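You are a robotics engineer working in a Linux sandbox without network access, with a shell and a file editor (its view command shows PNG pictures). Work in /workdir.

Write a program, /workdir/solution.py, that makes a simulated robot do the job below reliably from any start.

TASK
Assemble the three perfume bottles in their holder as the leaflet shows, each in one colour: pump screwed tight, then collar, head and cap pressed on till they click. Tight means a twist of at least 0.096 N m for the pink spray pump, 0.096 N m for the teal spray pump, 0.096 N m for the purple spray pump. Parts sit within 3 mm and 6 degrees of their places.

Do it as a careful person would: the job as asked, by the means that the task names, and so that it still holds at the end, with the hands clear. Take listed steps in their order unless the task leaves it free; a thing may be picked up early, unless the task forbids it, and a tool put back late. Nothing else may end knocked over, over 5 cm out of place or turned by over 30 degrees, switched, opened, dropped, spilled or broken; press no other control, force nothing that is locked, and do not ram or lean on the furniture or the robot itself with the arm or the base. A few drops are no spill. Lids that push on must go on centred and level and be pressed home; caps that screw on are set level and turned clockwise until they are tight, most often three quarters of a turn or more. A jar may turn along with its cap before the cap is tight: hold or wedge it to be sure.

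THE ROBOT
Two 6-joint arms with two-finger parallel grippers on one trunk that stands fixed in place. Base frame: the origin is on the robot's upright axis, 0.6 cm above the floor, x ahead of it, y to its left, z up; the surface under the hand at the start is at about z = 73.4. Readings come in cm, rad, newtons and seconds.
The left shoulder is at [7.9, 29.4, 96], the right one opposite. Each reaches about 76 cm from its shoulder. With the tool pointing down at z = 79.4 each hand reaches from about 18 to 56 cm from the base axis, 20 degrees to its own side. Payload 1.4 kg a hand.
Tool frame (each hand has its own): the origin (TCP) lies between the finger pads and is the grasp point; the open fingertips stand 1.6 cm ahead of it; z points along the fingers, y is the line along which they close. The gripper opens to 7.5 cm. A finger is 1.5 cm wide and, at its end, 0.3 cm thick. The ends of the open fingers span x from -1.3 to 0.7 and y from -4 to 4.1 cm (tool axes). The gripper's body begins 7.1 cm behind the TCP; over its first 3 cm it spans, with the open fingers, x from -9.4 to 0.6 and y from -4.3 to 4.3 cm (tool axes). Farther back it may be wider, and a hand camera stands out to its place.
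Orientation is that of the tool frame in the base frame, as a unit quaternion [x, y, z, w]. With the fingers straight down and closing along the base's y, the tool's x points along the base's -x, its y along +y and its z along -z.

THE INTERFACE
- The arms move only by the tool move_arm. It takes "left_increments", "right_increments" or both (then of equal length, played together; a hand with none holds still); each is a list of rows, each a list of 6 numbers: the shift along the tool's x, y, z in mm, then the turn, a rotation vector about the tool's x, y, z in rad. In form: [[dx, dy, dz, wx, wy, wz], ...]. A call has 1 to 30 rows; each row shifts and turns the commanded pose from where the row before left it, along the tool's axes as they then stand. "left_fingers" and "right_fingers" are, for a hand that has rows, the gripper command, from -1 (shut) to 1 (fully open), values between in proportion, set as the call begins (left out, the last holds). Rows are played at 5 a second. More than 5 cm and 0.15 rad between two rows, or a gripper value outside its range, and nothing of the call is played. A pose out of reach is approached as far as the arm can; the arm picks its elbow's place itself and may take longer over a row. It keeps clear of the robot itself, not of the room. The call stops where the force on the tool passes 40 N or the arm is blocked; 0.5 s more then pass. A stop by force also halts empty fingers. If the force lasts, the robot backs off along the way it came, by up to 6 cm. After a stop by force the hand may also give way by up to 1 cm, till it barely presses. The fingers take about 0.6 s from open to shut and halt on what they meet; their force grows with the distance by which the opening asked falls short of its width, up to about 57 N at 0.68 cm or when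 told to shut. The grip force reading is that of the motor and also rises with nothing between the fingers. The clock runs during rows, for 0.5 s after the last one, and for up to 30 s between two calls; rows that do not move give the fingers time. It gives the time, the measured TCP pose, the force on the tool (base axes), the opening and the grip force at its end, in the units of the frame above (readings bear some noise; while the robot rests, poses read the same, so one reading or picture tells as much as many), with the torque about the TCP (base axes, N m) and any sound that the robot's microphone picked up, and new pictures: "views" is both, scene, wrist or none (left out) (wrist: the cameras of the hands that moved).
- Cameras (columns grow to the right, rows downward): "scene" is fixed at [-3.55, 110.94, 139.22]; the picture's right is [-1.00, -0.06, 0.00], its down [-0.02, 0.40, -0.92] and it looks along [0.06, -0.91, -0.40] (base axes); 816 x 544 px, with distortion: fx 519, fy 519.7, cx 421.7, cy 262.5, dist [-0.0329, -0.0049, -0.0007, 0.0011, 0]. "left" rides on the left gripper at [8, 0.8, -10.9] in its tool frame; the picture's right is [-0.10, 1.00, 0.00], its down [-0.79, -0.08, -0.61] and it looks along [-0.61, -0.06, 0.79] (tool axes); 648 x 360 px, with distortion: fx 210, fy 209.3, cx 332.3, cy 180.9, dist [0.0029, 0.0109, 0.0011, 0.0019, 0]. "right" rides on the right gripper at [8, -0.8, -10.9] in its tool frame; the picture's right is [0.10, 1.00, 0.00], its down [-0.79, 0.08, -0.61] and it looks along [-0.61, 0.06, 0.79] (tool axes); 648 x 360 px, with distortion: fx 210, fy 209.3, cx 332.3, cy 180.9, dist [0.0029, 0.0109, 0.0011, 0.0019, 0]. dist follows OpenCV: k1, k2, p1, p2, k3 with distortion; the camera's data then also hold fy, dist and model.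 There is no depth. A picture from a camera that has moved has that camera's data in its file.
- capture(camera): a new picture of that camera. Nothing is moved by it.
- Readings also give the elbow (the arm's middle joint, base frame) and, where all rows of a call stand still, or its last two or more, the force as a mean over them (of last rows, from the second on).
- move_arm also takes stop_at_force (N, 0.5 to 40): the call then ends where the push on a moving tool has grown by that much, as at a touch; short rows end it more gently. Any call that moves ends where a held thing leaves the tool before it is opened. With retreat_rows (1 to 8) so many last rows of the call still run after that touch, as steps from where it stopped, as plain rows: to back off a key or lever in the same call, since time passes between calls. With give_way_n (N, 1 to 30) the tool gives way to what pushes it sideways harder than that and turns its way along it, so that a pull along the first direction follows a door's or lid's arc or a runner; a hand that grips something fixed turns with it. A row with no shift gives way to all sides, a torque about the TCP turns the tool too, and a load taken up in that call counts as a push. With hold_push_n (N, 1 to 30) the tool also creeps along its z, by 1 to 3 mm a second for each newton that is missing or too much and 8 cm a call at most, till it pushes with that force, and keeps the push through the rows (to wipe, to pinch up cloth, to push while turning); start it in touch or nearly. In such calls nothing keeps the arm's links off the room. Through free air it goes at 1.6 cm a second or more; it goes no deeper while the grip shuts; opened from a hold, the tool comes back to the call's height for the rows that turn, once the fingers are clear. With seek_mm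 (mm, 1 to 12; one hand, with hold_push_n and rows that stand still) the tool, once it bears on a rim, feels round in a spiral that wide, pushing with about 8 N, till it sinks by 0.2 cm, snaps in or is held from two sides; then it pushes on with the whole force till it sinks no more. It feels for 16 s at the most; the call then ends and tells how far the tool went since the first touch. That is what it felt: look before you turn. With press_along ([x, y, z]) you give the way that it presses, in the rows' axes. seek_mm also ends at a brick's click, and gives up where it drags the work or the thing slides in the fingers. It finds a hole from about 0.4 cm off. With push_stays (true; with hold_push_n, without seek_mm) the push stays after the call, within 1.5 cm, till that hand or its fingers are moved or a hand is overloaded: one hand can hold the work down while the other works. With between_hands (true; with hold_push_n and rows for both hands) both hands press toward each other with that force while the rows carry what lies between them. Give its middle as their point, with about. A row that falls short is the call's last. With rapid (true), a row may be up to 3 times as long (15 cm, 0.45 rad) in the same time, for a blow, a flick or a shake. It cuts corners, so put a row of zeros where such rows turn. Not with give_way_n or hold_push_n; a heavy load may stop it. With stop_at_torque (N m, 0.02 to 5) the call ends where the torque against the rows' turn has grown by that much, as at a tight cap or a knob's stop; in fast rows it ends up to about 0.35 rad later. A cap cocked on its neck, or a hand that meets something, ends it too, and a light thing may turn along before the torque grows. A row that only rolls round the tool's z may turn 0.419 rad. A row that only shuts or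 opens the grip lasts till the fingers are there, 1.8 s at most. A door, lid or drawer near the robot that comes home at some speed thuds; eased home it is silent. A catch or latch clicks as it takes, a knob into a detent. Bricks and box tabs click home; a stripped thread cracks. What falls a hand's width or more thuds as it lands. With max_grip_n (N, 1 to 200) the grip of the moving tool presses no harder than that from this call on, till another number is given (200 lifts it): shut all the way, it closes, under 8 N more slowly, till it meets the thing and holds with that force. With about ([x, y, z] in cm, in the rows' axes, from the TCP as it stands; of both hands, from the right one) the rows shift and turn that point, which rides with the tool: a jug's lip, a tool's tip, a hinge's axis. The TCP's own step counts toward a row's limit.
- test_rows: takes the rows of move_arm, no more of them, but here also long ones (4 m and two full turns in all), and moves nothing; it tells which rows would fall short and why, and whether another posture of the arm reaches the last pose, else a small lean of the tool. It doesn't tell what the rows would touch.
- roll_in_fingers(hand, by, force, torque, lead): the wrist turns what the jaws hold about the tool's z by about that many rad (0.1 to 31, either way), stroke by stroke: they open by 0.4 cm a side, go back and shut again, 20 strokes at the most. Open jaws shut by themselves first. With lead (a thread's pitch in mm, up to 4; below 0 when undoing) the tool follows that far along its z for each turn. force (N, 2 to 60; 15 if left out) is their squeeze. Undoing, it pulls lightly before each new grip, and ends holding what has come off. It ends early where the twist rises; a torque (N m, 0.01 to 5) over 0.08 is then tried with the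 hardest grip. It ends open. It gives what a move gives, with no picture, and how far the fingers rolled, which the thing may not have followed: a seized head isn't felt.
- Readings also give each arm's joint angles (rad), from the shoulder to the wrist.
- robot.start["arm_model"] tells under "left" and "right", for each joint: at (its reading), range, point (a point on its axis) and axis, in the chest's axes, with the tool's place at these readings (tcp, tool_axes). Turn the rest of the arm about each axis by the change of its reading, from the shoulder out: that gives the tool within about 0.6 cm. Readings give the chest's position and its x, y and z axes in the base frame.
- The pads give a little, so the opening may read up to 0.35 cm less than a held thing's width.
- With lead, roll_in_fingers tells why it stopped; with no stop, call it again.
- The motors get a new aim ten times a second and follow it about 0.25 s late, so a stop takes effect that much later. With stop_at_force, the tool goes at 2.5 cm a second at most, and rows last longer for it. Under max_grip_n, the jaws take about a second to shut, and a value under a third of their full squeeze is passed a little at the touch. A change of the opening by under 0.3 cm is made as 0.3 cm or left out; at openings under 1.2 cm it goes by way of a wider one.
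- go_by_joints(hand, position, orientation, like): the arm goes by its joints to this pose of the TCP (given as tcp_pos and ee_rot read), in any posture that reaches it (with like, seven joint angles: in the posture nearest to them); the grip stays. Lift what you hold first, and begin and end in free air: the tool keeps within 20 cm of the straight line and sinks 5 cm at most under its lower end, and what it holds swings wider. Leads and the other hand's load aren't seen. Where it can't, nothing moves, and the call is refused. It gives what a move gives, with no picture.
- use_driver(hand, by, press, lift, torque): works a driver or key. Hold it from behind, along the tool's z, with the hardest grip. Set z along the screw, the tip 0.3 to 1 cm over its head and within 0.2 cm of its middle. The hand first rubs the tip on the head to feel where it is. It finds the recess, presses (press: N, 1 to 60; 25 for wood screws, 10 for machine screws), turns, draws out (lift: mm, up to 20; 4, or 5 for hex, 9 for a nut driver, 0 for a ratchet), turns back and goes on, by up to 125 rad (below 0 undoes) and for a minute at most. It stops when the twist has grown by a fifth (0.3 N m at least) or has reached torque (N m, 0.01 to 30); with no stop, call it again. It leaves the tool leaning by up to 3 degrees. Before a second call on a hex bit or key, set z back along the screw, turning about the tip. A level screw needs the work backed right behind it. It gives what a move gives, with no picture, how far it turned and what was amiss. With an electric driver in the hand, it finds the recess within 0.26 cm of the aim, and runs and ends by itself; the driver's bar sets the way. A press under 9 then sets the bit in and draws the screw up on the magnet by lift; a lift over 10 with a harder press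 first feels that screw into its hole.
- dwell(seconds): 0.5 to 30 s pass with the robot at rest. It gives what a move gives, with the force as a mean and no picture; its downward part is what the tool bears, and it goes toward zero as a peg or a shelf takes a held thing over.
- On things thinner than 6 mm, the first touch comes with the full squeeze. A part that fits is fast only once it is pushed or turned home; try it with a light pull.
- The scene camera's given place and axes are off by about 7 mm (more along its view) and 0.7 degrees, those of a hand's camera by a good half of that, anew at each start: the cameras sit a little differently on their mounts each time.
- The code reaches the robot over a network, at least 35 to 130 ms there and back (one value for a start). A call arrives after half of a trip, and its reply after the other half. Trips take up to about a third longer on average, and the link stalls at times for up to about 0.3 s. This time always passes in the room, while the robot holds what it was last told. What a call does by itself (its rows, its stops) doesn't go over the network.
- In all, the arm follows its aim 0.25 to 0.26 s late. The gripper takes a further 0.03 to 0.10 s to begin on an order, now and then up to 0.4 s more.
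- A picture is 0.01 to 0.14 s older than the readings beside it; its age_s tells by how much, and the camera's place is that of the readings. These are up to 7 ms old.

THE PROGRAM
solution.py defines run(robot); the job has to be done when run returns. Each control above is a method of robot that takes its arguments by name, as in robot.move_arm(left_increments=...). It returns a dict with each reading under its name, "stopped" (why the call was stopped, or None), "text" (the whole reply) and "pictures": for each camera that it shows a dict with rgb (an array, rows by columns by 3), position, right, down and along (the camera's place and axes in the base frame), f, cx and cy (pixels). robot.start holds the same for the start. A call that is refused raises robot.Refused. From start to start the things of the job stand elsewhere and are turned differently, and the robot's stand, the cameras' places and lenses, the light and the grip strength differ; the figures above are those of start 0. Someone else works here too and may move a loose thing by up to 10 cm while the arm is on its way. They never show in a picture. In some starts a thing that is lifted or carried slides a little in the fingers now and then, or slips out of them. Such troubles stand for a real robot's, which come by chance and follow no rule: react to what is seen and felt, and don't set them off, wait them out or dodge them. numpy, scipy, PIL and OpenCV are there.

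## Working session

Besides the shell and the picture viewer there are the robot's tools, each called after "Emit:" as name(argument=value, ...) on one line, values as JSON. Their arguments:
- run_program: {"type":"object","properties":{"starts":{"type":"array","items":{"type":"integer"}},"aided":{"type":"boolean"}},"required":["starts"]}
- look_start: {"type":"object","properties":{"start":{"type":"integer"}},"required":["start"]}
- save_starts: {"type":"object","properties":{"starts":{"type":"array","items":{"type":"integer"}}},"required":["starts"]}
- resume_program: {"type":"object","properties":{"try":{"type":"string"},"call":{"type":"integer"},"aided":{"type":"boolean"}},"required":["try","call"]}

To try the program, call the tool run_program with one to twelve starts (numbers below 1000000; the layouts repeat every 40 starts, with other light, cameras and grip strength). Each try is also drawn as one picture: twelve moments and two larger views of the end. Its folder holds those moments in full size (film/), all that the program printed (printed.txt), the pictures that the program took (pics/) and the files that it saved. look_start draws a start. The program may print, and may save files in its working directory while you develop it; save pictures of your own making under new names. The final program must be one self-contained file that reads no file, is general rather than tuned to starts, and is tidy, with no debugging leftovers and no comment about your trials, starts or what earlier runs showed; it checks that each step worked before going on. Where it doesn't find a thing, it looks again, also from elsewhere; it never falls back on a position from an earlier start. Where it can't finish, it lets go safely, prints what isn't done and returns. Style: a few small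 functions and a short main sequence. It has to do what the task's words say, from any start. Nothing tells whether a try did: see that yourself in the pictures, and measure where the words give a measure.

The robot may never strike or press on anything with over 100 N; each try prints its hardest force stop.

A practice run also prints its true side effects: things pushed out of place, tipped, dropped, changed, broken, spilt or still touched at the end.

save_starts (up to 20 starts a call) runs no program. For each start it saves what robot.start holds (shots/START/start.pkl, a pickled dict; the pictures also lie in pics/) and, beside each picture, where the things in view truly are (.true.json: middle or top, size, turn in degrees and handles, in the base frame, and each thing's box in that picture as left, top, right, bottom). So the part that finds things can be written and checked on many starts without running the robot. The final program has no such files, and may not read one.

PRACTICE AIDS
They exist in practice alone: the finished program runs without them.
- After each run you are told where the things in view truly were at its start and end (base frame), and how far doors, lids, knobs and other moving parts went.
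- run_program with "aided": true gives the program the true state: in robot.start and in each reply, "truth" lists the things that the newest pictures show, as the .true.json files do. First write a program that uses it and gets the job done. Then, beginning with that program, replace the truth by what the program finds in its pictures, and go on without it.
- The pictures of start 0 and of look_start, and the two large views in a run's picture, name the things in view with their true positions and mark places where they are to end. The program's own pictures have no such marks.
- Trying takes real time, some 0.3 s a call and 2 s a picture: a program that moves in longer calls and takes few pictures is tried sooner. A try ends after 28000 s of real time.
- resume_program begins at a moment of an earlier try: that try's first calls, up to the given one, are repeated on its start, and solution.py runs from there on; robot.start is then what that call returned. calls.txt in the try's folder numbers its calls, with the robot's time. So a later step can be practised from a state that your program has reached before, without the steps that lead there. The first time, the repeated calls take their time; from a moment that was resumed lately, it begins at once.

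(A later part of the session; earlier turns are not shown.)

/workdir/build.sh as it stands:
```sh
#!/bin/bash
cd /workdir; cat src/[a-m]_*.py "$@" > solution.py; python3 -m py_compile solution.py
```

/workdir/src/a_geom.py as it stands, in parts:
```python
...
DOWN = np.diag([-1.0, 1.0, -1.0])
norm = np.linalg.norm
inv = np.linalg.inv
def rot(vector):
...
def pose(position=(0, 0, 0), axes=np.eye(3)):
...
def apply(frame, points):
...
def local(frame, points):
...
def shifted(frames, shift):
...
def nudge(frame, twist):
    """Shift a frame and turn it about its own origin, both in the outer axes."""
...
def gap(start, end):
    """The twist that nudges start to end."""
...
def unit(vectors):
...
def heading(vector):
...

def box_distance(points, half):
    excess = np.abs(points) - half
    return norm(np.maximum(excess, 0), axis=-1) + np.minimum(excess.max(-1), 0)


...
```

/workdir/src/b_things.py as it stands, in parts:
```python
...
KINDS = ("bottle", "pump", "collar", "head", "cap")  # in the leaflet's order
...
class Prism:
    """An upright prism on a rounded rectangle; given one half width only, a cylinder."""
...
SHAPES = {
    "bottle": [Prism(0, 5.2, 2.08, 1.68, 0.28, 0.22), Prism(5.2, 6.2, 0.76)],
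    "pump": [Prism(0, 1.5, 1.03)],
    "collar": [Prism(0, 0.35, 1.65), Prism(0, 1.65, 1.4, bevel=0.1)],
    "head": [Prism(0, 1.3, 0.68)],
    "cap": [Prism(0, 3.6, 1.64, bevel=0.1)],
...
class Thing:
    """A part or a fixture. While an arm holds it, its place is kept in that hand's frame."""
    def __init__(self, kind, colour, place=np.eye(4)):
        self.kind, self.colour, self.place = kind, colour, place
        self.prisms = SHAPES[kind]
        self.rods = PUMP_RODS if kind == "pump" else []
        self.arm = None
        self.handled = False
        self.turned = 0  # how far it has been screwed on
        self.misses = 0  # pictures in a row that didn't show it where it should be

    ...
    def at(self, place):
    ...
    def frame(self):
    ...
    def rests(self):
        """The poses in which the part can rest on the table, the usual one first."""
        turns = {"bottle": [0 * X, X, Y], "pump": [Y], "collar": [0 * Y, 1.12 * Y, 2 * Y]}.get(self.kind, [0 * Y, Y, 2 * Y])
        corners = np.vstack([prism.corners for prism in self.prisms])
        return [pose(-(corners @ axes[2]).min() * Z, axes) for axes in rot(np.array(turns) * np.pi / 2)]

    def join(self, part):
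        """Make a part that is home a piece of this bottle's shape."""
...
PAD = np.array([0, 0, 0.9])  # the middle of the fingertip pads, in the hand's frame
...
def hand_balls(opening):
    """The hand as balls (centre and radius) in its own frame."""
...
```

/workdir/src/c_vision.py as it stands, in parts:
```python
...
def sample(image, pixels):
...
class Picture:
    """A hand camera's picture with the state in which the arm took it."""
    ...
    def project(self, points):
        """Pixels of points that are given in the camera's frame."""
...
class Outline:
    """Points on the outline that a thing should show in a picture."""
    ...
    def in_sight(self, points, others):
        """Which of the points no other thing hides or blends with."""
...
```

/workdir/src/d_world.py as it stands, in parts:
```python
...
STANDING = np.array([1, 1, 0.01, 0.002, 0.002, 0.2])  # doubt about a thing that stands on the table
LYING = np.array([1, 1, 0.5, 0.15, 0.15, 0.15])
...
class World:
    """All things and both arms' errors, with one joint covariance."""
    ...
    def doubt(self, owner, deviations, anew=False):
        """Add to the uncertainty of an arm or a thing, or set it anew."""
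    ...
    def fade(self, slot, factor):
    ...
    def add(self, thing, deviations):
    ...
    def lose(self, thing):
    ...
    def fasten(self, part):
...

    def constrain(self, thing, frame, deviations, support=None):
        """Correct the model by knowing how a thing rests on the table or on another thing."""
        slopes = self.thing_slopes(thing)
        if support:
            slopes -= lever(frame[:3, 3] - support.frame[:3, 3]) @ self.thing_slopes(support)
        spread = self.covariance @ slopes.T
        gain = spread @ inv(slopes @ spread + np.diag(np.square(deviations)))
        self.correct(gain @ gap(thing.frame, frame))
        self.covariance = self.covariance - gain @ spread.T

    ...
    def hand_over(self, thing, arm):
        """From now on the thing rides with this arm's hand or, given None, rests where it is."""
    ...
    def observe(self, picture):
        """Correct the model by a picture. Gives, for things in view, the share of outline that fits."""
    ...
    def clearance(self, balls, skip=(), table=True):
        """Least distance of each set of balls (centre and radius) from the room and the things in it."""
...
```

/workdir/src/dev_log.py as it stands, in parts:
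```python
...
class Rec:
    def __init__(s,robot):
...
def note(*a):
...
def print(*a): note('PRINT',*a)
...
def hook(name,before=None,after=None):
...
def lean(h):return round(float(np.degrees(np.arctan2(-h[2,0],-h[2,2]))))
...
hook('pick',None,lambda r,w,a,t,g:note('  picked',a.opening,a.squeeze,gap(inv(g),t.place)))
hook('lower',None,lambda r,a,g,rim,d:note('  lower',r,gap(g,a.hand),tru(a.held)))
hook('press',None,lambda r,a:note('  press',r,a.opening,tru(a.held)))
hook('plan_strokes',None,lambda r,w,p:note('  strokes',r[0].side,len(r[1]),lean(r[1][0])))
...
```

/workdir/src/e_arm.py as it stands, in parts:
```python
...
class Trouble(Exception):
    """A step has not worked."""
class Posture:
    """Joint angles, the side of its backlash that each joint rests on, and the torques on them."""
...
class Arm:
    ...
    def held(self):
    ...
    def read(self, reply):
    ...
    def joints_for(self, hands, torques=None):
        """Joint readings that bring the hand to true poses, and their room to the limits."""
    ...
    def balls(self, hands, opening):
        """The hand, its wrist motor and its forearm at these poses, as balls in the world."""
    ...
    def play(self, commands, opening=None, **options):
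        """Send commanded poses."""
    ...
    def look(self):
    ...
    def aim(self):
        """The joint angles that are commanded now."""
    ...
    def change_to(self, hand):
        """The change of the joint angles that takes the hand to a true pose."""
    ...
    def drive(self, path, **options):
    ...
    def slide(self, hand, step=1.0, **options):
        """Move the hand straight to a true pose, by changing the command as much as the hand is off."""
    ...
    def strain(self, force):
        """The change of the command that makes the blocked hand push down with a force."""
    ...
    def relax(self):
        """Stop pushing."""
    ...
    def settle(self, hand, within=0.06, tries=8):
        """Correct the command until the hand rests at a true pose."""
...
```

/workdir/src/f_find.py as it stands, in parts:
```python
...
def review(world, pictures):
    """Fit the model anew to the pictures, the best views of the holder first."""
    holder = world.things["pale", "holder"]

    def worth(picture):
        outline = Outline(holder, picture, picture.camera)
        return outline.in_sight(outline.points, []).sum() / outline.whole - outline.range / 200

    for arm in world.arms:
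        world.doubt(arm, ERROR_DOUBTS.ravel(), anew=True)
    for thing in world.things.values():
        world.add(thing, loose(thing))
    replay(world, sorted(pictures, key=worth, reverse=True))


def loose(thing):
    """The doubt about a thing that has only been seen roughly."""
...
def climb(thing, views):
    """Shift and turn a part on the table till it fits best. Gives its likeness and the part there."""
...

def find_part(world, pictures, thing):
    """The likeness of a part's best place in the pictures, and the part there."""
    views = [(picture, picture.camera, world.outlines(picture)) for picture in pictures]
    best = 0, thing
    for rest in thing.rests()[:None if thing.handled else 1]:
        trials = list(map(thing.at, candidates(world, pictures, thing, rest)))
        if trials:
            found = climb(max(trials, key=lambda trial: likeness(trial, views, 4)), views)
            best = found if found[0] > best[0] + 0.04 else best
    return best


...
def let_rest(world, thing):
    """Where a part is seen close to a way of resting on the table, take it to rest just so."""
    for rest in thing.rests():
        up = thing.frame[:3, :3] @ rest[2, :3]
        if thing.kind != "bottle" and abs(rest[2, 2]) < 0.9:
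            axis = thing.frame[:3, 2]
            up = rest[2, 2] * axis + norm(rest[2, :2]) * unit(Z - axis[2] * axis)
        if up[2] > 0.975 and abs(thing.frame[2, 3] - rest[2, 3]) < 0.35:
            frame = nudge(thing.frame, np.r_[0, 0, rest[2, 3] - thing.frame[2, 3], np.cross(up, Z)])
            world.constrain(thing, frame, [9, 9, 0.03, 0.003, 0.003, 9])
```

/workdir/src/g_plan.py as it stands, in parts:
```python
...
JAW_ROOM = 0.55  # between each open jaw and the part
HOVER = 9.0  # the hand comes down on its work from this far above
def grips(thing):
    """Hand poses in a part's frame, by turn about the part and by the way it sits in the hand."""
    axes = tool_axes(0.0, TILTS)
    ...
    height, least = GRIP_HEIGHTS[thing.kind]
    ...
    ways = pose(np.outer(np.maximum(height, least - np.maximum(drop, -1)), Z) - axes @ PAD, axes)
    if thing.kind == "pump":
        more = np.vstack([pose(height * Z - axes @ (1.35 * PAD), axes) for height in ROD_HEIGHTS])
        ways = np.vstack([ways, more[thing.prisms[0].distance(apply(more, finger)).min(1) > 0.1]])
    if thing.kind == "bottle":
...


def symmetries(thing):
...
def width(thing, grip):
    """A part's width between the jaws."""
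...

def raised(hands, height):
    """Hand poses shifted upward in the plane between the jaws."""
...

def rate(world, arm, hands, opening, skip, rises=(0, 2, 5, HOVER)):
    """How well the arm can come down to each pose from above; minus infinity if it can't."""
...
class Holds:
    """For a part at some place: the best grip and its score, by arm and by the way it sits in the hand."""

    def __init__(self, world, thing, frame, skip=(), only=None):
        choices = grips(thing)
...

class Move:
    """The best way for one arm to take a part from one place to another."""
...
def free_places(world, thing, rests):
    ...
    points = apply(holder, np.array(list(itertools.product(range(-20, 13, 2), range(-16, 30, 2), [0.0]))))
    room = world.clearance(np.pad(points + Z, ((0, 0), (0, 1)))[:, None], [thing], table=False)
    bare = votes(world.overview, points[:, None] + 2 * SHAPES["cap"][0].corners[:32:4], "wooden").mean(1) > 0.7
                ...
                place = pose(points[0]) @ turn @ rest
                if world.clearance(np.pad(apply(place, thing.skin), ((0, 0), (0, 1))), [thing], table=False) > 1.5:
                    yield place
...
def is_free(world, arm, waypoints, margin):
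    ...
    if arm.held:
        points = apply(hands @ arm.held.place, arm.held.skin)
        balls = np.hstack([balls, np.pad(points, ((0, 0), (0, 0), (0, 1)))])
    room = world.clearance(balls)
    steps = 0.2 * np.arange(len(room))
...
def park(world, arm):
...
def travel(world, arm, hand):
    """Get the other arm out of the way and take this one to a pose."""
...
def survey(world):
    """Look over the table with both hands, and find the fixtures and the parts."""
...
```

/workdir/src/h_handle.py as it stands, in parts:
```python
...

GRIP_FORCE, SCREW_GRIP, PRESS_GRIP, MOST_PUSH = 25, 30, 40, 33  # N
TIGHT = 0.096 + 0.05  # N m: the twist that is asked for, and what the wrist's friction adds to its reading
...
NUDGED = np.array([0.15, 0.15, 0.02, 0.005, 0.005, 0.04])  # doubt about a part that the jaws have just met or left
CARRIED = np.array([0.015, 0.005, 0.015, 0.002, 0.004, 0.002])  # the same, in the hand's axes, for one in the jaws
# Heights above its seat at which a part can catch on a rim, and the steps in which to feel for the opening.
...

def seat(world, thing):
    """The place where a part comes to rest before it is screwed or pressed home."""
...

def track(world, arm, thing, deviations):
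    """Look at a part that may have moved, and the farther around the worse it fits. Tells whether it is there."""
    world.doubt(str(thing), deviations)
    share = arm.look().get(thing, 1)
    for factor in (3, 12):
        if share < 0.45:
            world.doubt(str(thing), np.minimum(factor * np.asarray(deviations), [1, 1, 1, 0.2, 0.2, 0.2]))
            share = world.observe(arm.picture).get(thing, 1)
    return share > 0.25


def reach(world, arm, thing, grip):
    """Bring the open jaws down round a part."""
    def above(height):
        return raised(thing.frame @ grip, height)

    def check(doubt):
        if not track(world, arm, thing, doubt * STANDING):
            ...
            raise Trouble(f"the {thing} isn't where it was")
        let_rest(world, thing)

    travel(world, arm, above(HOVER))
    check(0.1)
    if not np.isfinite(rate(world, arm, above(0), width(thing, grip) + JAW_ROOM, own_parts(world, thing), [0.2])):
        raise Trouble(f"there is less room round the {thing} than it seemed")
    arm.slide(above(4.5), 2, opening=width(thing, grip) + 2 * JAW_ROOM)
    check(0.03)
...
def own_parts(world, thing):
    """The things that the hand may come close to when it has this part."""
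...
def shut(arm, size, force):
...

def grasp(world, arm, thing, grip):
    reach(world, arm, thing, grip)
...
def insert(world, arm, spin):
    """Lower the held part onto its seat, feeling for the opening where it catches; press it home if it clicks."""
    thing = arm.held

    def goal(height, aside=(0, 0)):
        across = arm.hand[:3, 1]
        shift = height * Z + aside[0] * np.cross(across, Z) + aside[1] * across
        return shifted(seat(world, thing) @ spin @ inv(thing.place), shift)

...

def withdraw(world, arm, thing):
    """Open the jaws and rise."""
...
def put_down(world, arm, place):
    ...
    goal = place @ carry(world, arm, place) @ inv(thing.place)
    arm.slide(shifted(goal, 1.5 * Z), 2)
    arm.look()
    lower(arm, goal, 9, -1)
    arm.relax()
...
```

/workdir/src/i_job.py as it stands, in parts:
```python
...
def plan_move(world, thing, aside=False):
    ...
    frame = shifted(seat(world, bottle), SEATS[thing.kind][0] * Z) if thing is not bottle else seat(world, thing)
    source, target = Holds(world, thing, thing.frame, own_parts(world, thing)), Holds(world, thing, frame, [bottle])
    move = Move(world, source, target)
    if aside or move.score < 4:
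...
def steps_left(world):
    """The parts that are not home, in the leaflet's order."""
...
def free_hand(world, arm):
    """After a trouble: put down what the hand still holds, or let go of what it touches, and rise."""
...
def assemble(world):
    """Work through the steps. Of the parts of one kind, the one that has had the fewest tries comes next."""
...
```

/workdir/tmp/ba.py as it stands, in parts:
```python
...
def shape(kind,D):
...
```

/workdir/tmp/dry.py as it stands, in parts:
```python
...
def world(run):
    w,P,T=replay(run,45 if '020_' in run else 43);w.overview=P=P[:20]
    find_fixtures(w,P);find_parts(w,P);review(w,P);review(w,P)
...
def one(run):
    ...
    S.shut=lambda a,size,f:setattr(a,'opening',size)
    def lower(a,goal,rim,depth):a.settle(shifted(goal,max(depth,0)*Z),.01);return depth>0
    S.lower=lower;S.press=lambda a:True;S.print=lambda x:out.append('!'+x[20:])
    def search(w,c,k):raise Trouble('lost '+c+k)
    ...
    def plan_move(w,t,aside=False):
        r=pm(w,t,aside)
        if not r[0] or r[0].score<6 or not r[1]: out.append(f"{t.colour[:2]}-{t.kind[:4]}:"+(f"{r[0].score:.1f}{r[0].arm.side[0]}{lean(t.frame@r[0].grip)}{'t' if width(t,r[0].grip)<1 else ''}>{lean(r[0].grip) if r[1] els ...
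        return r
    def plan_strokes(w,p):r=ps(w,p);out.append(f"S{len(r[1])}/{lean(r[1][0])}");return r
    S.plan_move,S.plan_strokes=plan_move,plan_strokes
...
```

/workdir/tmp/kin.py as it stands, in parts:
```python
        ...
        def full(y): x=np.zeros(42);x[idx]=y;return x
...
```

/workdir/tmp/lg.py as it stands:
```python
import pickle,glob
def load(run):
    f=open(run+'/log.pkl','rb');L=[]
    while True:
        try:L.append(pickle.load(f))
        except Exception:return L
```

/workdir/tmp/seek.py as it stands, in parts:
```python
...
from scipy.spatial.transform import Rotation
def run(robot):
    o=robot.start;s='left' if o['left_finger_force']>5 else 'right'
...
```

```bash
cd /workdir && export OMP_NUM_THREADS=1; cat > tmp/ed.py <<'E'
def sub(f,a,b):
    f='/workdir/src/'+{'a':'a_geom','b':'b_things','c':'c_vision','d':'d_world','e':'e_arm','f':'f_find','g':'g_plan','h':'h_handle','i':'i_job','v':'dev_log'}[f]+'.py'
    s=open(f).read()
    if isinstance(a,tuple):
        assert s.count(a[0])==1,(a[0],s.count(a[0]));i=s.index(a[0]);j=s.index(a[1],i+1) if a[1] else len(s);s=s[:i]+b+s[j:]
    else:
        assert s.count(a)==1,(f,a,s.count(a));s=s.replace(a,b)
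    open(f,'w').write(s)
E
cat >> tmp/rp.py <<'E'
def restore(run,call,pictures=False):
    import pickle
    run='/workdir/runs/'+run;f=open(run+'/saves.pkl','rb')
    while 1:
        n,d=pickle.load(f)
        if n>=call:break
    f=open(run+'/log.pkl','rb');w=World(types.SimpleNamespace(start=pickle.load(f)[2]))
    for i in range(45 if pictures else 0):
        _,k,o=pickle.load(f)
        for a in w.arms:
            if a.side+'_increments' in k:
                a.read(o)
                if a.side in o['pictures'] and len(w.overview)<20:w.overview.append(Picture(o['pictures'][a.side],a))
    A={a.side:a for a in w.arms};w.covariance=d['cov'];w.slots={A.get(k,k):v for k,v in d['slots'].items()}
    for a,x in zip(w.arms,d['arms']):
        vars(a).update({k:v for k,v in x.items() if v is not None});a.posture=Posture(x['pj'],x['pl'])
    def th(x):
        t=Thing(x['kind'],x['colour']);vars(t).update(x);t.arm=A.get(x['arm'])
        for k in('prisms','rods'):
            setattr(t,k,[])
            for v in x[k]:p=Prism(0,1,1);vars(p).update(v);getattr(t,k).append(p)
        return (t.colour,t.kind),t
    w.things=dict(map(th,d['things']));w.lost=dict(map(th,d['lost']));w.call=n
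    return w
E
cd tmp; cat > t6.py <<'E'
from rp import *
w=restore('023_start18',1247);t=w.things['purple','head'];h=w.things['pale','holder']
print(local(h.frame,t.middle),heading(h.frame[:,0]))
G=t.frame@grips(t);H=G.reshape(-1,4,4);H=H[H[:,2,2]<-.3]
for a in w.arms:
    j=np.min([a.joints_for(raised(H,r))[1] for r in(0,2,5,9)],0);ok=j>0.0;K=H[ok];j=j[ok]
    B=a.balls(K,1.36+1.1);tip=np.zeros(B.shape[1],bool);tip[:len(hand_balls(0))]=hand_balls(0)[:,2]>-1
    c1=w.clearance(B[:,tip],[t],table=False);c2=np.min([w.clearance(a.balls(raised(K,r),2.46)[:,~tip],[t]) for r in(0,2,5,9)],0)
    for i in np.argsort(-np.minimum(c1-.1,c2-.4))[:5]:print(a.side,'yaw',round(np.degrees(heading(K[i,:,1]))-90),'lean',round(np.degrees(np.arctan2(-K[i,2,0],-K[i,2,2]))),j[i].round(2),c1[i].round(2),c2[i].round(2))
E
python3 t6.py
```

```text
[-4.55  6.87  0.58] 0.24371879106045594
left yaw -163 lean -36 0.0 0.09 0.67
left yaw -153 lean -6 0.03 0.06 1.58
left yaw 17 lean 36 0.72 0.05 2.22
left yaw -153 lean -12 0.08 0.03 1.71
left yaw 17 lean 42 0.66 0.03 2.54
right yaw 17 lean 36 0.96 0.05 2.22
right yaw 17 lean 42 1.06 0.03 2.54
right yaw 17 lean 48 0.99 0.02 0.94
right yaw 17 lean 30 0.8 -0.0 1.74
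right yaw -183 lean -6 0.0 -0.02 1.56
```

```bash
cd /workdir/tmp && export OMP_NUM_THREADS=1; cp -r ../src src_v2; python3 - <<'E'
from ed import *
sub('g','''    if thing.kind == "pump":
        more =''','''    ways = np.vstack([shifted(ways, offset * X) for offset in (0, 0.35, -0.35)])
    if thing.kind == "pump":
        more =''')
sub('g','''def raised(hands''','''def is_awkward(thing, grip):
    """Whether a grip is off centre or on a pump's rod, and only good for shifting the part."""
    return norm(apply(grip, PAD)[:2]) > 0.1 or width(thing, grip) < 1


def opening_for(thing, grip):
    size = width(thing, grip)
    return size + (1.3 if size > 1 and is_awkward(thing, grip) else 2) * JAW_ROOM


def raised(hands''')
sub('g',('''    def __init__(self, world, thing, frame, skip=(), only=None):''','''class Move:'''),'''    def __init__(self, world, thing, frame, skip=(), only=None, awkward=True):
        choices = grips(thing)
        styles = np.array([(opening_for(thing, grip), is_awkward(thing, grip)) for grip in choices[0]])
        scores = np.full((len(world.arms), *choices.shape[:2]), -np.inf)
        for (index, arm), (opening, penalty) in itertools.product(enumerate(world.arms), np.unique(styles, axis=0)):
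            some = (styles == (opening, penalty)).all(1) & (only is None or np.isfinite(only.scores[index]))
            if some.any() and (not penalty or awkward and (only or scores.max() < 3.2)):
                scores[index][:, some] = rate(world, arm, frame @ choices[:, some], opening, [thing, *skip]) - 0.7 * penalty
        self.frame, self.scores = frame, scores.max(1)
        self.grips = choices[scores.argmax(1), np.arange(len(styles))]


''')
sub('g','''(not penalty or awkward and (only or scores.max() < 3.2))''','(awkward or not penalty)')
sub('i','''    source, target = Holds(world, thing, thing.frame, own_parts(world, thing)), Holds(world, thing, frame, [bottle])
''','''    source = Holds(world, thing, thing.frame, own_parts(world, thing))
    target = Holds(world, thing, frame, [bottle], awkward=False)
''')
sub('d','''    def constrain(self''','''    def state(self):
        """What is needed to undo later corrections."""
        return [(owner, vars(owner).copy()) for owner in (*self.arms, *self.things.values())], self.covariance.copy()

    def restore(self, state):
        owners, self.covariance = state
        for owner, values in owners:
            vars(owner).update(values)

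    def constrain(self''')
sub('h',('GRIP_FORCE, SCREW','TIGHT ='),'''GRIP_FORCE, SCREW_GRIP, PRESS_GRIP, USUAL_PUSH, MOST_PUSH = 25, 30, 40, 21, 29  # N
''')
sub('h',('CARRIED =','def seat'),'''CARRIED = np.array([0.015, 0.003, 0.015, 0.001, 0.004, 0.001])  # the same, in the hand's axes, for one in the jaws
SLID = np.array([0.2, 0.01, 0.2, 0.005, 0.07, 0.005])  # and for one that has slid in them
# Heights above its seat at which a part can catch on a rim, and the steps in which to feel for the opening.
RIMS = {"bottle": [(1.55, 0.13)], "pump": [(4.7, 0.3), (1.45, 0.12)], "collar": [(1.45, 0.08)],
        "head": [(0.2, 0.12)], "cap": [(1.25, 0.1)]}
FEELERS = np.array([[0, 0], [1, 0], [-1, 0], [0, 0.6], [0, -0.6], [2, 0], [-2, 0], [0, 0], [1, 0.8], [-1, -0.8],
                    [1, -0.8], [-1, 0.8], [3, 0], [-3, 0]])  # along and across the camera's view


''')
sub('h',('def track(','def reach('),'''def track(world, arm, thing, deviations):
    """Look at a part and, if it fits badly, try whether it has moved farther. Tells whether it is there."""
    world.doubt(str(thing), deviations)
    share = arm.look().get(thing, 1)
    for factor in (1, 2.5):
        if share < 0.65:
            state = world.state()
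            world.doubt(str(thing), factor * (SLID if thing.arm else 0.4 * LYING))
            better = world.observe(arm.picture).get(thing, 0)
            if better > share + 0.15:
                share = better
            else:
                world.restore(state)
    return share > 0.25


''')
sub('h','''rate(world, arm, above(0), width(thing, grip) + JAW_ROOM, own_parts(world, thing), [0.2])''','''rate(world, arm, above(0), width(thing, grip) + 0.2, own_parts(world, thing), [0.2])''')
sub('h','opening=width(thing, grip) + 2 * JAW_ROOM)','opening=opening_for(thing, grip))')
sub('h',('def grasp(','def withdraw('),'''def centre(world, thing):
    """The jaws hold a part in their middle and square to them."""
    axes = thing.place[:3, :3]
    across = axes @ axes[1].round() if thing.kind == "bottle" else unit(Y - axes[1, 2] * axes[:, 2])
    thing.place = pose(axes=rot(np.cross(across, Y))) @ thing.place
    thing.place[1, 3] = 0
    world.fade(world.slots[str(thing)][1::2], 0)
    world.doubt(str(thing), [0, 0.03, 0, 0.01, 0, 0.01])


def grasp(world, arm, thing, grip):
    reach(world, arm, thing, grip)
    thing.handled = True
    shut(arm, width(thing, grip), GRIP_FORCE)
    track(world, arm, thing, NUDGED)
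    world.hand_over(thing, arm)
    centre(world, thing)
    arm.least_opening, arm.clicks = max(arm.opening - 0.6, arm.opening / 2), 0


def check_hold(world, arm):
    return track(world, arm, arm.held, CARRIED)


def pick(world, arm, thing, grip):
    grasp(world, arm, thing, grip)
    arm.slide(raised(arm.hand, HOVER), 2)
    check_hold(world, arm)


def carry(world, arm, place):
    """Take the held part to above a place. Gives the turn about its own axis that suits the arm."""
    thing, turns = arm.held, symmetries(arm.held)
    hands = place @ turns @ inv(thing.place)
    scores = rate(world, arm, hands, arm.opening + JAW_ROOM, own_parts(world, thing), (0.4, 2, 5, HOVER - 1))
    if not np.isfinite(scores.max()):
        raise Trouble(f"the {thing} can't be set down as it is held")
    travel(world, arm, shifted(hands[scores.argmax()], HOVER * Z))
    check_hold(world, arm)
    return turns[scores.argmax()]


def lower(arm, goal, rim, depth):
    """Creep down toward a pose, keeping to its line till the rim is passed, until the part rests or is deep enough."""
    def lag():
        return arm.reading[2, 3] - arm.command[2, 3]

    first_lag = free_lag = lag()
    arm.slack, most_force = arm.aim() - arm.posture.joints, max(arm.force[2], 0) + 5
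    for _ in range(80):
        off = gap(arm.hand, goal)
        over = -off[2] - rim
        if over > 0.15:
            free_lag = min(lag(), first_lag + 0.9)
        if -off[2] < depth or lag() - free_lag > (0.6 if over > -0.45 else 1.0) or arm.force[2] > most_force:
            break
        astray = norm(off[:2]) > 0.05 and -0.2 < over < 0.3 and lag() - free_lag < 0.3
        twist = off * np.r_[[0.6 * (over > -0.45)] * 2, 0, [0.3] * 3] - np.r_[(0.03 if astray else 0.15) * Z, 0, 0, 0]
        arm.drive([arm.aim() + arm.change_to(nudge(arm.hand, twist))])
    return arm.hand[2, 3] - goal[2, 3]


def press(arm, force):
    """Push the held part down, harder and harder. Tells whether it has clicked."""
    goal = arm.hand
    arm.play([arm.command] * 2, opening=0, max_grip_n=PRESS_GRIP)
    for _ in range(force // 2):
        off = gap(arm.hand, goal)
        if arm.clicks or arm.force[2] > force or off[2] > 2.2:
            break
        straighten = arm.change_to(nudge(arm.hand, off * [0.5, 0.5, 0, 0.5, 0.5, 0.5]))
        arm.drive([arm.aim() + straighten + arm.strain(3)] * 2)
    arm.relax()
    return arm.clicks > 0


def sticks(world, arm):
    """Lift the held part a little, and tell whether its bottle comes along."""
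    bottle, low = world.things[arm.held.colour, "bottle"], arm.hand
    state = world.state()
    foot = bottle.frame[2, 3]
    arm.settle(shifted(low, 0.8 * Z), 0.15)
    track(world, arm, bottle, [0.1, 0.1, 0.5, 0.02, 0.02, 0.02])
    lifted = bottle.frame[2, 3] > foot + 0.3
    if lifted:
        lower(arm, low, 0, -1)
        track(world, arm, bottle, [0.1, 0.1, 0.5, 0.02, 0.02, 0.02])
    return lifted


def press_home(world, arm, force):
    """Press the held part on. Where it sticks half way, let it right itself, grip it anew and press harder."""
    if not press(arm, force) and sticks(world, arm):
        for _ in range(3):
            arm.play([arm.command] * 3, opening=arm.opening + JAW_ROOM)
            shut(arm, arm.opening - JAW_ROOM, GRIP_FORCE)
            if press(arm, MOST_PUSH):
                return True
        thing = arm.held
        world.hand_over(thing, None)
        raise Trouble(f"the {thing} sticks but doesn't click")
    return arm.clicks > 0


def insert(world, arm, spin):
    """Lower the held part onto its seat, feeling for the opening where it catches; press it home if it clicks."""
    thing = arm.held

    def goal(height, aside=(0, 0)):
        across = arm.hand[:3, 1]
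        shift = height * Z + aside[0] * np.cross(across, Z) + aside[1] * across
        return shifted(seat(world, thing) @ spin @ inv(thing.place), shift)

    def enter(rim, aside):
        arm.settle(goal(rim + 0.7, aside), 0.1)
        check_hold(world, arm)
        arm.settle(goal(rim + 0.45, aside), 0.08)
        height = lower(arm, goal(0, aside), rim, rim - 0.7 if rim > 2 else -1)
        if thing.kind in KINDS[2:] and height < 0.9:
            thing.presses += 1
            return press_home(world, arm, USUAL_PUSH if thing.presses % 4 else MOST_PUSH)
        if thing.kind == "bottle" and 0.3 < height < 1.1:
            press(arm, 5)
            return gap(goal(0), arm.hand)[2] < 0.7
        if height > rim - 0.7 or rim < 2:
            arm.relax()
        return height < max(rim - 0.7, 0.5)

    arm.slide(goal(5.8 if thing.kind == "pump" else 3.8), 2)
    if not check_hold(world, arm) and thing.kind != "head":  # the fingers hide most of a head
        raise Trouble(f"the {thing} has shifted in the jaws")
    for rim, step in RIMS[thing.kind]:
        arm.slide(goal(rim + 0.9), 0.5)
        if not any(enter(rim, step * feeler) for feeler in FEELERS):
            raise Trouble(f"the {thing} doesn't go home")


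''')
sub('h','''    state = world.state()
    foot =''','''    foot =''')
sub('h','''        if height > rim - 0.7 or rim < 2:
            arm.relax()
        return height < max(rim - 0.7, 0.5)
''','''        if height > rim - 0.7 or rim < 2:
            arm.relax()
        return height < rim - 0.7
''')
sub('h','lower(arm, goal, 9, -1)','lower(arm, goal, 0, -1)')
sub('h','arm.slide(shifted(goal, 1.5 * Z), 2)','arm.slide(shifted(goal, 1.2 * Z), 2)')
sub('i','''    thing = arm.held
    if thing and arm.opening < arm.least_opening:
        world.hand_over(thing, None)
        world.lose(thing)
''','''    thing = arm.held
    if thing and thing.kind in KINDS[2:] and arm.clicks:
        world.fasten(thing)
    elif thing and arm.opening < arm.least_opening:
        world.lose(thing)
''')
sub('b','''        self.misses = 0  #''','''        self.presses = 0
        self.misses = 0  #''')
sub('f','''            best = found if found[0] > best[0] + 0.04 else best
''','''            if abs(rest[2, 2]) < 0.1:
                found = max(found, climb(end_for_end(found[1]), views), key=lambda pair: pair[0])
            clear = world.clearance(as_balls(apply(found[1].frame, thing.skin)), table=False) > -0.7
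            best = found if clear and found[0] > best[0] + 0.04 else best
''')
sub('f','''def find_part(world''','''def end_for_end(thing):
    """A lying part turned about on the table."""
    middle = apply(thing.frame, Z * thing.prisms[0].top / 2)
    return thing.at(pose(middle, rot(np.pi * Z)) @ shifted(thing.frame, -middle))


def find_part(world''')
sub('a','''def box_distance''','''def as_balls(points):
    """Points as balls without size."""
    return np.concatenate([points, 0 * points[..., :1]], -1)


def box_distance''')
sub('g','np.pad(points + Z, ((0, 0), (0, 1)))','as_balls(points + Z)')
sub('g','np.pad(apply(place, thing.skin), ((0, 0), (0, 1)))','as_balls(apply(place, thing.skin))')
sub('g','''        points = apply(hands @ arm.held.place, arm.held.skin)
        balls = np.hstack([balls, np.pad(points, ((0, 0), (0, 0), (0, 1)))])
''','''        balls = np.hstack([balls, as_balls(apply(hands @ arm.held.place, arm.held.skin))])
''')
sub('v',"hook('lower',None,lambda r,a,g,rim,d:note('  lower',r,gap(g,a.hand),tru(a.held)))","hook('lower',None,lambda r,a,g,rim,d:note('  lower',*(gap(g,a.hand)[:3]*10).round(1),tru(a.held)))\nhook('sticks',None,lambda r,w,a:note('  sticks',r,tru(a.held)))")
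sub('v',"lambda r,a:note('  press',r,","lambda r,a,f:note('  press',r,f,")
E
cd ..; ./build.sh; python3 tmp/names.py; python3 tmp/show.py 023_start15 f 62 64 66 68 70 80
```

```text
unused {'CORNERS'}
```

View /workdir/tmp/a.png

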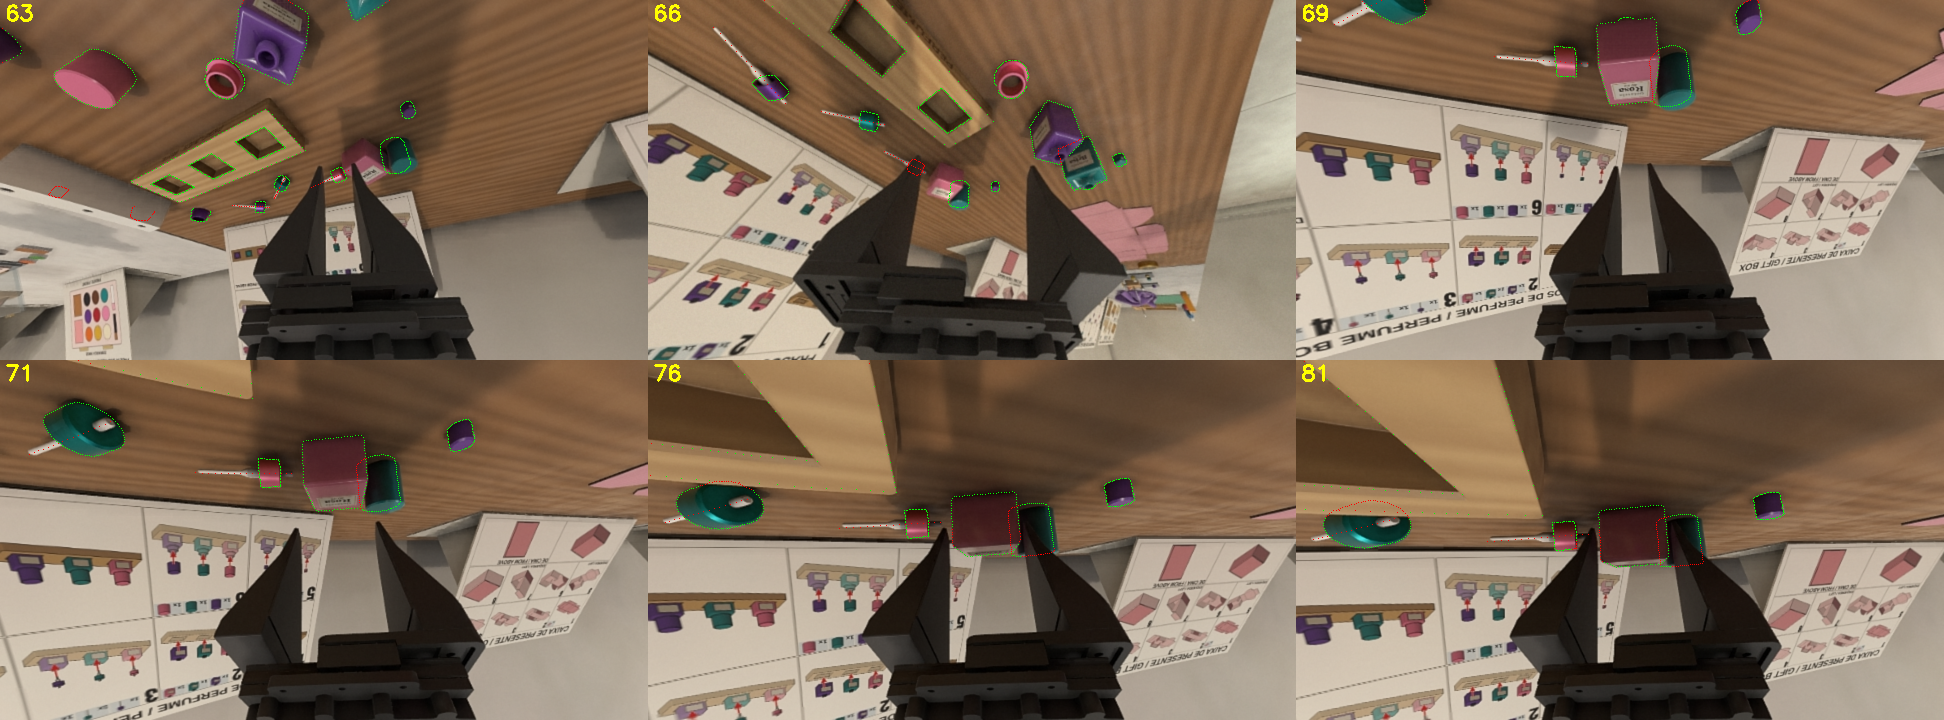

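```bash
cd /workdir/tmp && export OMP_NUM_THREADS=1; python3 - <<'E'
from ed import *
sub('f',('def end_for_end','def find_part(world'),'''def end_for_end(thing):
    """The part turned over, so that its body fills the same room."""
    middle = pose(Z * thing.prisms[0].top / 2)
    return thing.at(thing.frame @ middle @ pose(axes=DOWN) @ inv(middle))


def mouth_signs(world, picture, thing):
    """For each end of a part that faces the camera: whether it should be open, and how deep a hole it shows."""
    outlines = world.outlines(picture)
    outline, body = Outline(thing, picture, picture.camera), thing.prisms[0]
    disc = np.vstack([SHAPES["cap"][0].corners[:32:2] * body.half.min() * size for size in (0.08, 0.2, 0.3, 0.42)])
    for height, side in ((0, -1), (body.top, 1)):
        points = apply(outline.view, disc + height * Z)
        if side * outline.view[:3, 2] @ unit(points[0]) < -0.35 and outline.in_sight(points, outlines).all():
            shades = sample(picture.rgb, picture.project(points)).max(1)
            yield (side > 0) == (thing.kind == "bottle"), 1 - np.percentile(shades, 8) / np.percentile(shades, 75)


''')
E
cd ..; ./build.sh; cd tmp; cat > t7.py <<'E'
from rp import *
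import pickle,re,collections,multiprocessing
def one(run):
    out=[]
    adv=[(int(m.group(1)),m.group(2),m.group(3)) for l in open(f'../runs/{run}/notes.txt') if (m:=re.match(r'\[(\d+)\] ADVANCE (\w+) (bottle|cap|head)',l))]
    f=open(f'../runs/{run}/log.pkl','rb');n=-1
    for call,c,k in adv:
        if call<n:continue
        w=restore(run,call);t=w.things.get((c,k));r=[];seen=0
        try:
          while seen<2 and t:
            _,kw,o=pickle.load(f);n+=1
            if n<=call:continue
            a=w.arms['right_increments' in kw];a.read(o)
            if a.side in o['pictures']:
                p=Picture(o['pictures'][a.side],a);w.observe(p);seen+=1
                r+=[round(100*v) for _,v in mouth_signs(w,p,t)]
        except EOFError:break
        out.append((k,c[:2]+('' if t and t.frame[2,2]>.9 and not t.handled else f'({run[-2:]}@{call})')+'/'.join(map(str,r))))
    return out
D=collections.defaultdict(list)
for o in multiprocessing.Pool(2).map(one,[f'023_start{s}' for s in(12,14,15,16,19)]):
    for k,v in o:D[k].append(v)
for k in D:print(k,*D[k])
E
python3 t7.py
```

```text
bottle pi57/32 te56/57 pu70/47 pi35/9 pi28 te47/29 pu44/43 pu(14@545)57/47 pi(14@614)63/57 pi(14@641)61/50 pi(14@1018)54/56 pi57/41 pi(15@66)8/6 te43/37 pu50/37 pi(15@237)2/2 pi(15@569)2/6 pi(15@593)70/71 pu(15@2075)46/51 pi52/52 te55/46 pu54/36 pi66/30 pi50/50 te55/58 pu49/36
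head pi2/2 te2/4 pu9/9 pi1/7 te4/3 pu4/18 pi9/2 te5/4 pu8/7 pu(15@1912)26/20 pu(15@2161) pi2/9 te2/11 pu6/5 pi2 te2/5 pu5/3
cap pi10/15 te10/21 pu2/4 pi14/13 te2/3 pu4/8 pi13/29 te15/10 pu14/7 pi1/7 te2/25 pu3/29
```

```bash
cd /workdir/tmp && export OMP_NUM_THREADS=1; python3 - <<'E'
from ed import *
sub('f',('def mouth_signs','    outlines = world.outlines(picture)\n    outline, body'),'''def is_reversed(world, picture, thing):
    """Whether the end of a part that faces the camera is plain where it should be hollow, or the other way round."""
''')
sub('f','''            yield (side > 0) == (thing.kind == "bottle"), 1 - np.percentile(shades, 8) / np.percentile(shades, 75)
''','''            hollow = 1 - np.percentile(shades, 8) / np.percentile(shades, 75)
            return hollow < 0.15 if (side > 0) == (thing.kind == "bottle") else hollow > 0.42
    return False
''')
sub('f','''            world.add(thing, loose(thing))
            found''','''            thing.tumbled = thing.handled and thing.kind in ("bottle", "head", "cap")
            world.add(thing, loose(thing))
            found''')
sub('b','''        self.handled = False
''','''        self.handled = False
        self.tumbled = False  # whether its outline leaves open which end is which
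''')
sub('b','"bottle": [0 * X, X, Y]','"bottle": [0 * X, X, Y, 2 * X]')
sub('f','''        if thing.kind != "bottle" and abs(rest[2, 2]) < 0.9:
            axis''','''        if thing.kind == "bottle" and abs(rest[2, 2]) < 0.9:
            up *= np.sign(up[2])
        elif abs(rest[2, 2]) < 0.9:
            axis''')
sub('h','''        let_rest(world, thing)

    travel''','''        if thing.tumbled and is_reversed(world, arm.picture, thing):
            world.add(end_for_end(thing), 0.2 * STANDING)
            raise Trouble(f"the {thing} lies the other way round")
        let_rest(world, thing)

    travel''')
sub('i',('def run(robot)',''),'''def withdraw_hands(world):
    """End with empty hands, away from the work."""
    for arm in 2 * world.arms:
        try:
            free_hand(world, arm)
            park(world, arm)
        except Trouble as trouble:
            print(f"A hand isn't clear yet, since {trouble}.")


def run(robot):
    world = World(robot)
    try:
        survey(world)
        assemble(world)
    except Trouble as trouble:
        print(f"Stopping, since {trouble}.")
    withdraw_hands(world)
    missing = [f"{colour} {kind}" for colour, kind in steps_left(world)]
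    print("Not done: " + ", ".join(missing) if missing else "All three bottles are assembled.")
''')
s=open('dry.py').read()
s=s.replace("45 if '020_' in run else 43","46").replace("return depth>0","return max(depth,0)-.05").replace("S.press=lambda a:True","S.press_home=lambda w,a,f:True")
s=s.replace("{'t' if width(t,r[0].grip)<1 else ''}","{'t' if width(t,r[0].grip)<1 else 'o' if is_awkward(t,r[0].grip) else ''}").replace("r[0].score<6 or not r[1]","r[0].score<4.5 or (not r[1] and (t.kind!='pump' or is_awkward(t,r[0].grip)))")
s=s.replace('''out.append(f"S{len(r[1])}/{lean(r[1][0])}")''','''len(r[1])<12 and out.append(f"S{len(r[1])}/{lean(r[1][0])}")''')
open('dry.py','w').write(s)
E
cd ..; ./build.sh; python3 tmp/names.py; cd tmp; time python3 dry.py 020_start[04] 023_start1[58] 2>&1 | cut -c1-700
```

```text
unused {'CORNERS'}
0 left 0 44s pi-head:6.0r12>T
4 left 8 38s S9/36 pu-pump:4.8r30t>T S7/48 pi-coll:NONE pu-coll:NONE !there is no room for the jaws. pi-coll:NONE pu-coll:NONE !there is no room for the jaws. te-cap:6.5r30>T pu-head:5.1l48>T
15 left 0 33s pi-pump:4.3l22t>T S10/30 te-pump:3.4l42>-48
18 left 0 36s pu-pump:4.7r6t>T pu-head:4.4r36>36
real	1m19.909s
user	2m28.421s
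sys	0m1.147s
```

```bash
cd /workdir/tmp && export OMP_NUM_THREADS=1; python3 - <<'E'
from rp import *
w=restore('023_start18',1247,True);t=w.things['purple','head']
m,s=plan_move(w,t);print(m.score,s,m.target[:3,3],apply(m.grip,PAD))
E
cd ..; ./build.sh src/dev_log.py
```

```text
4.152749989791913 False [24.63 14.24  0.09] [-0.27 -0.22  1.08]
```

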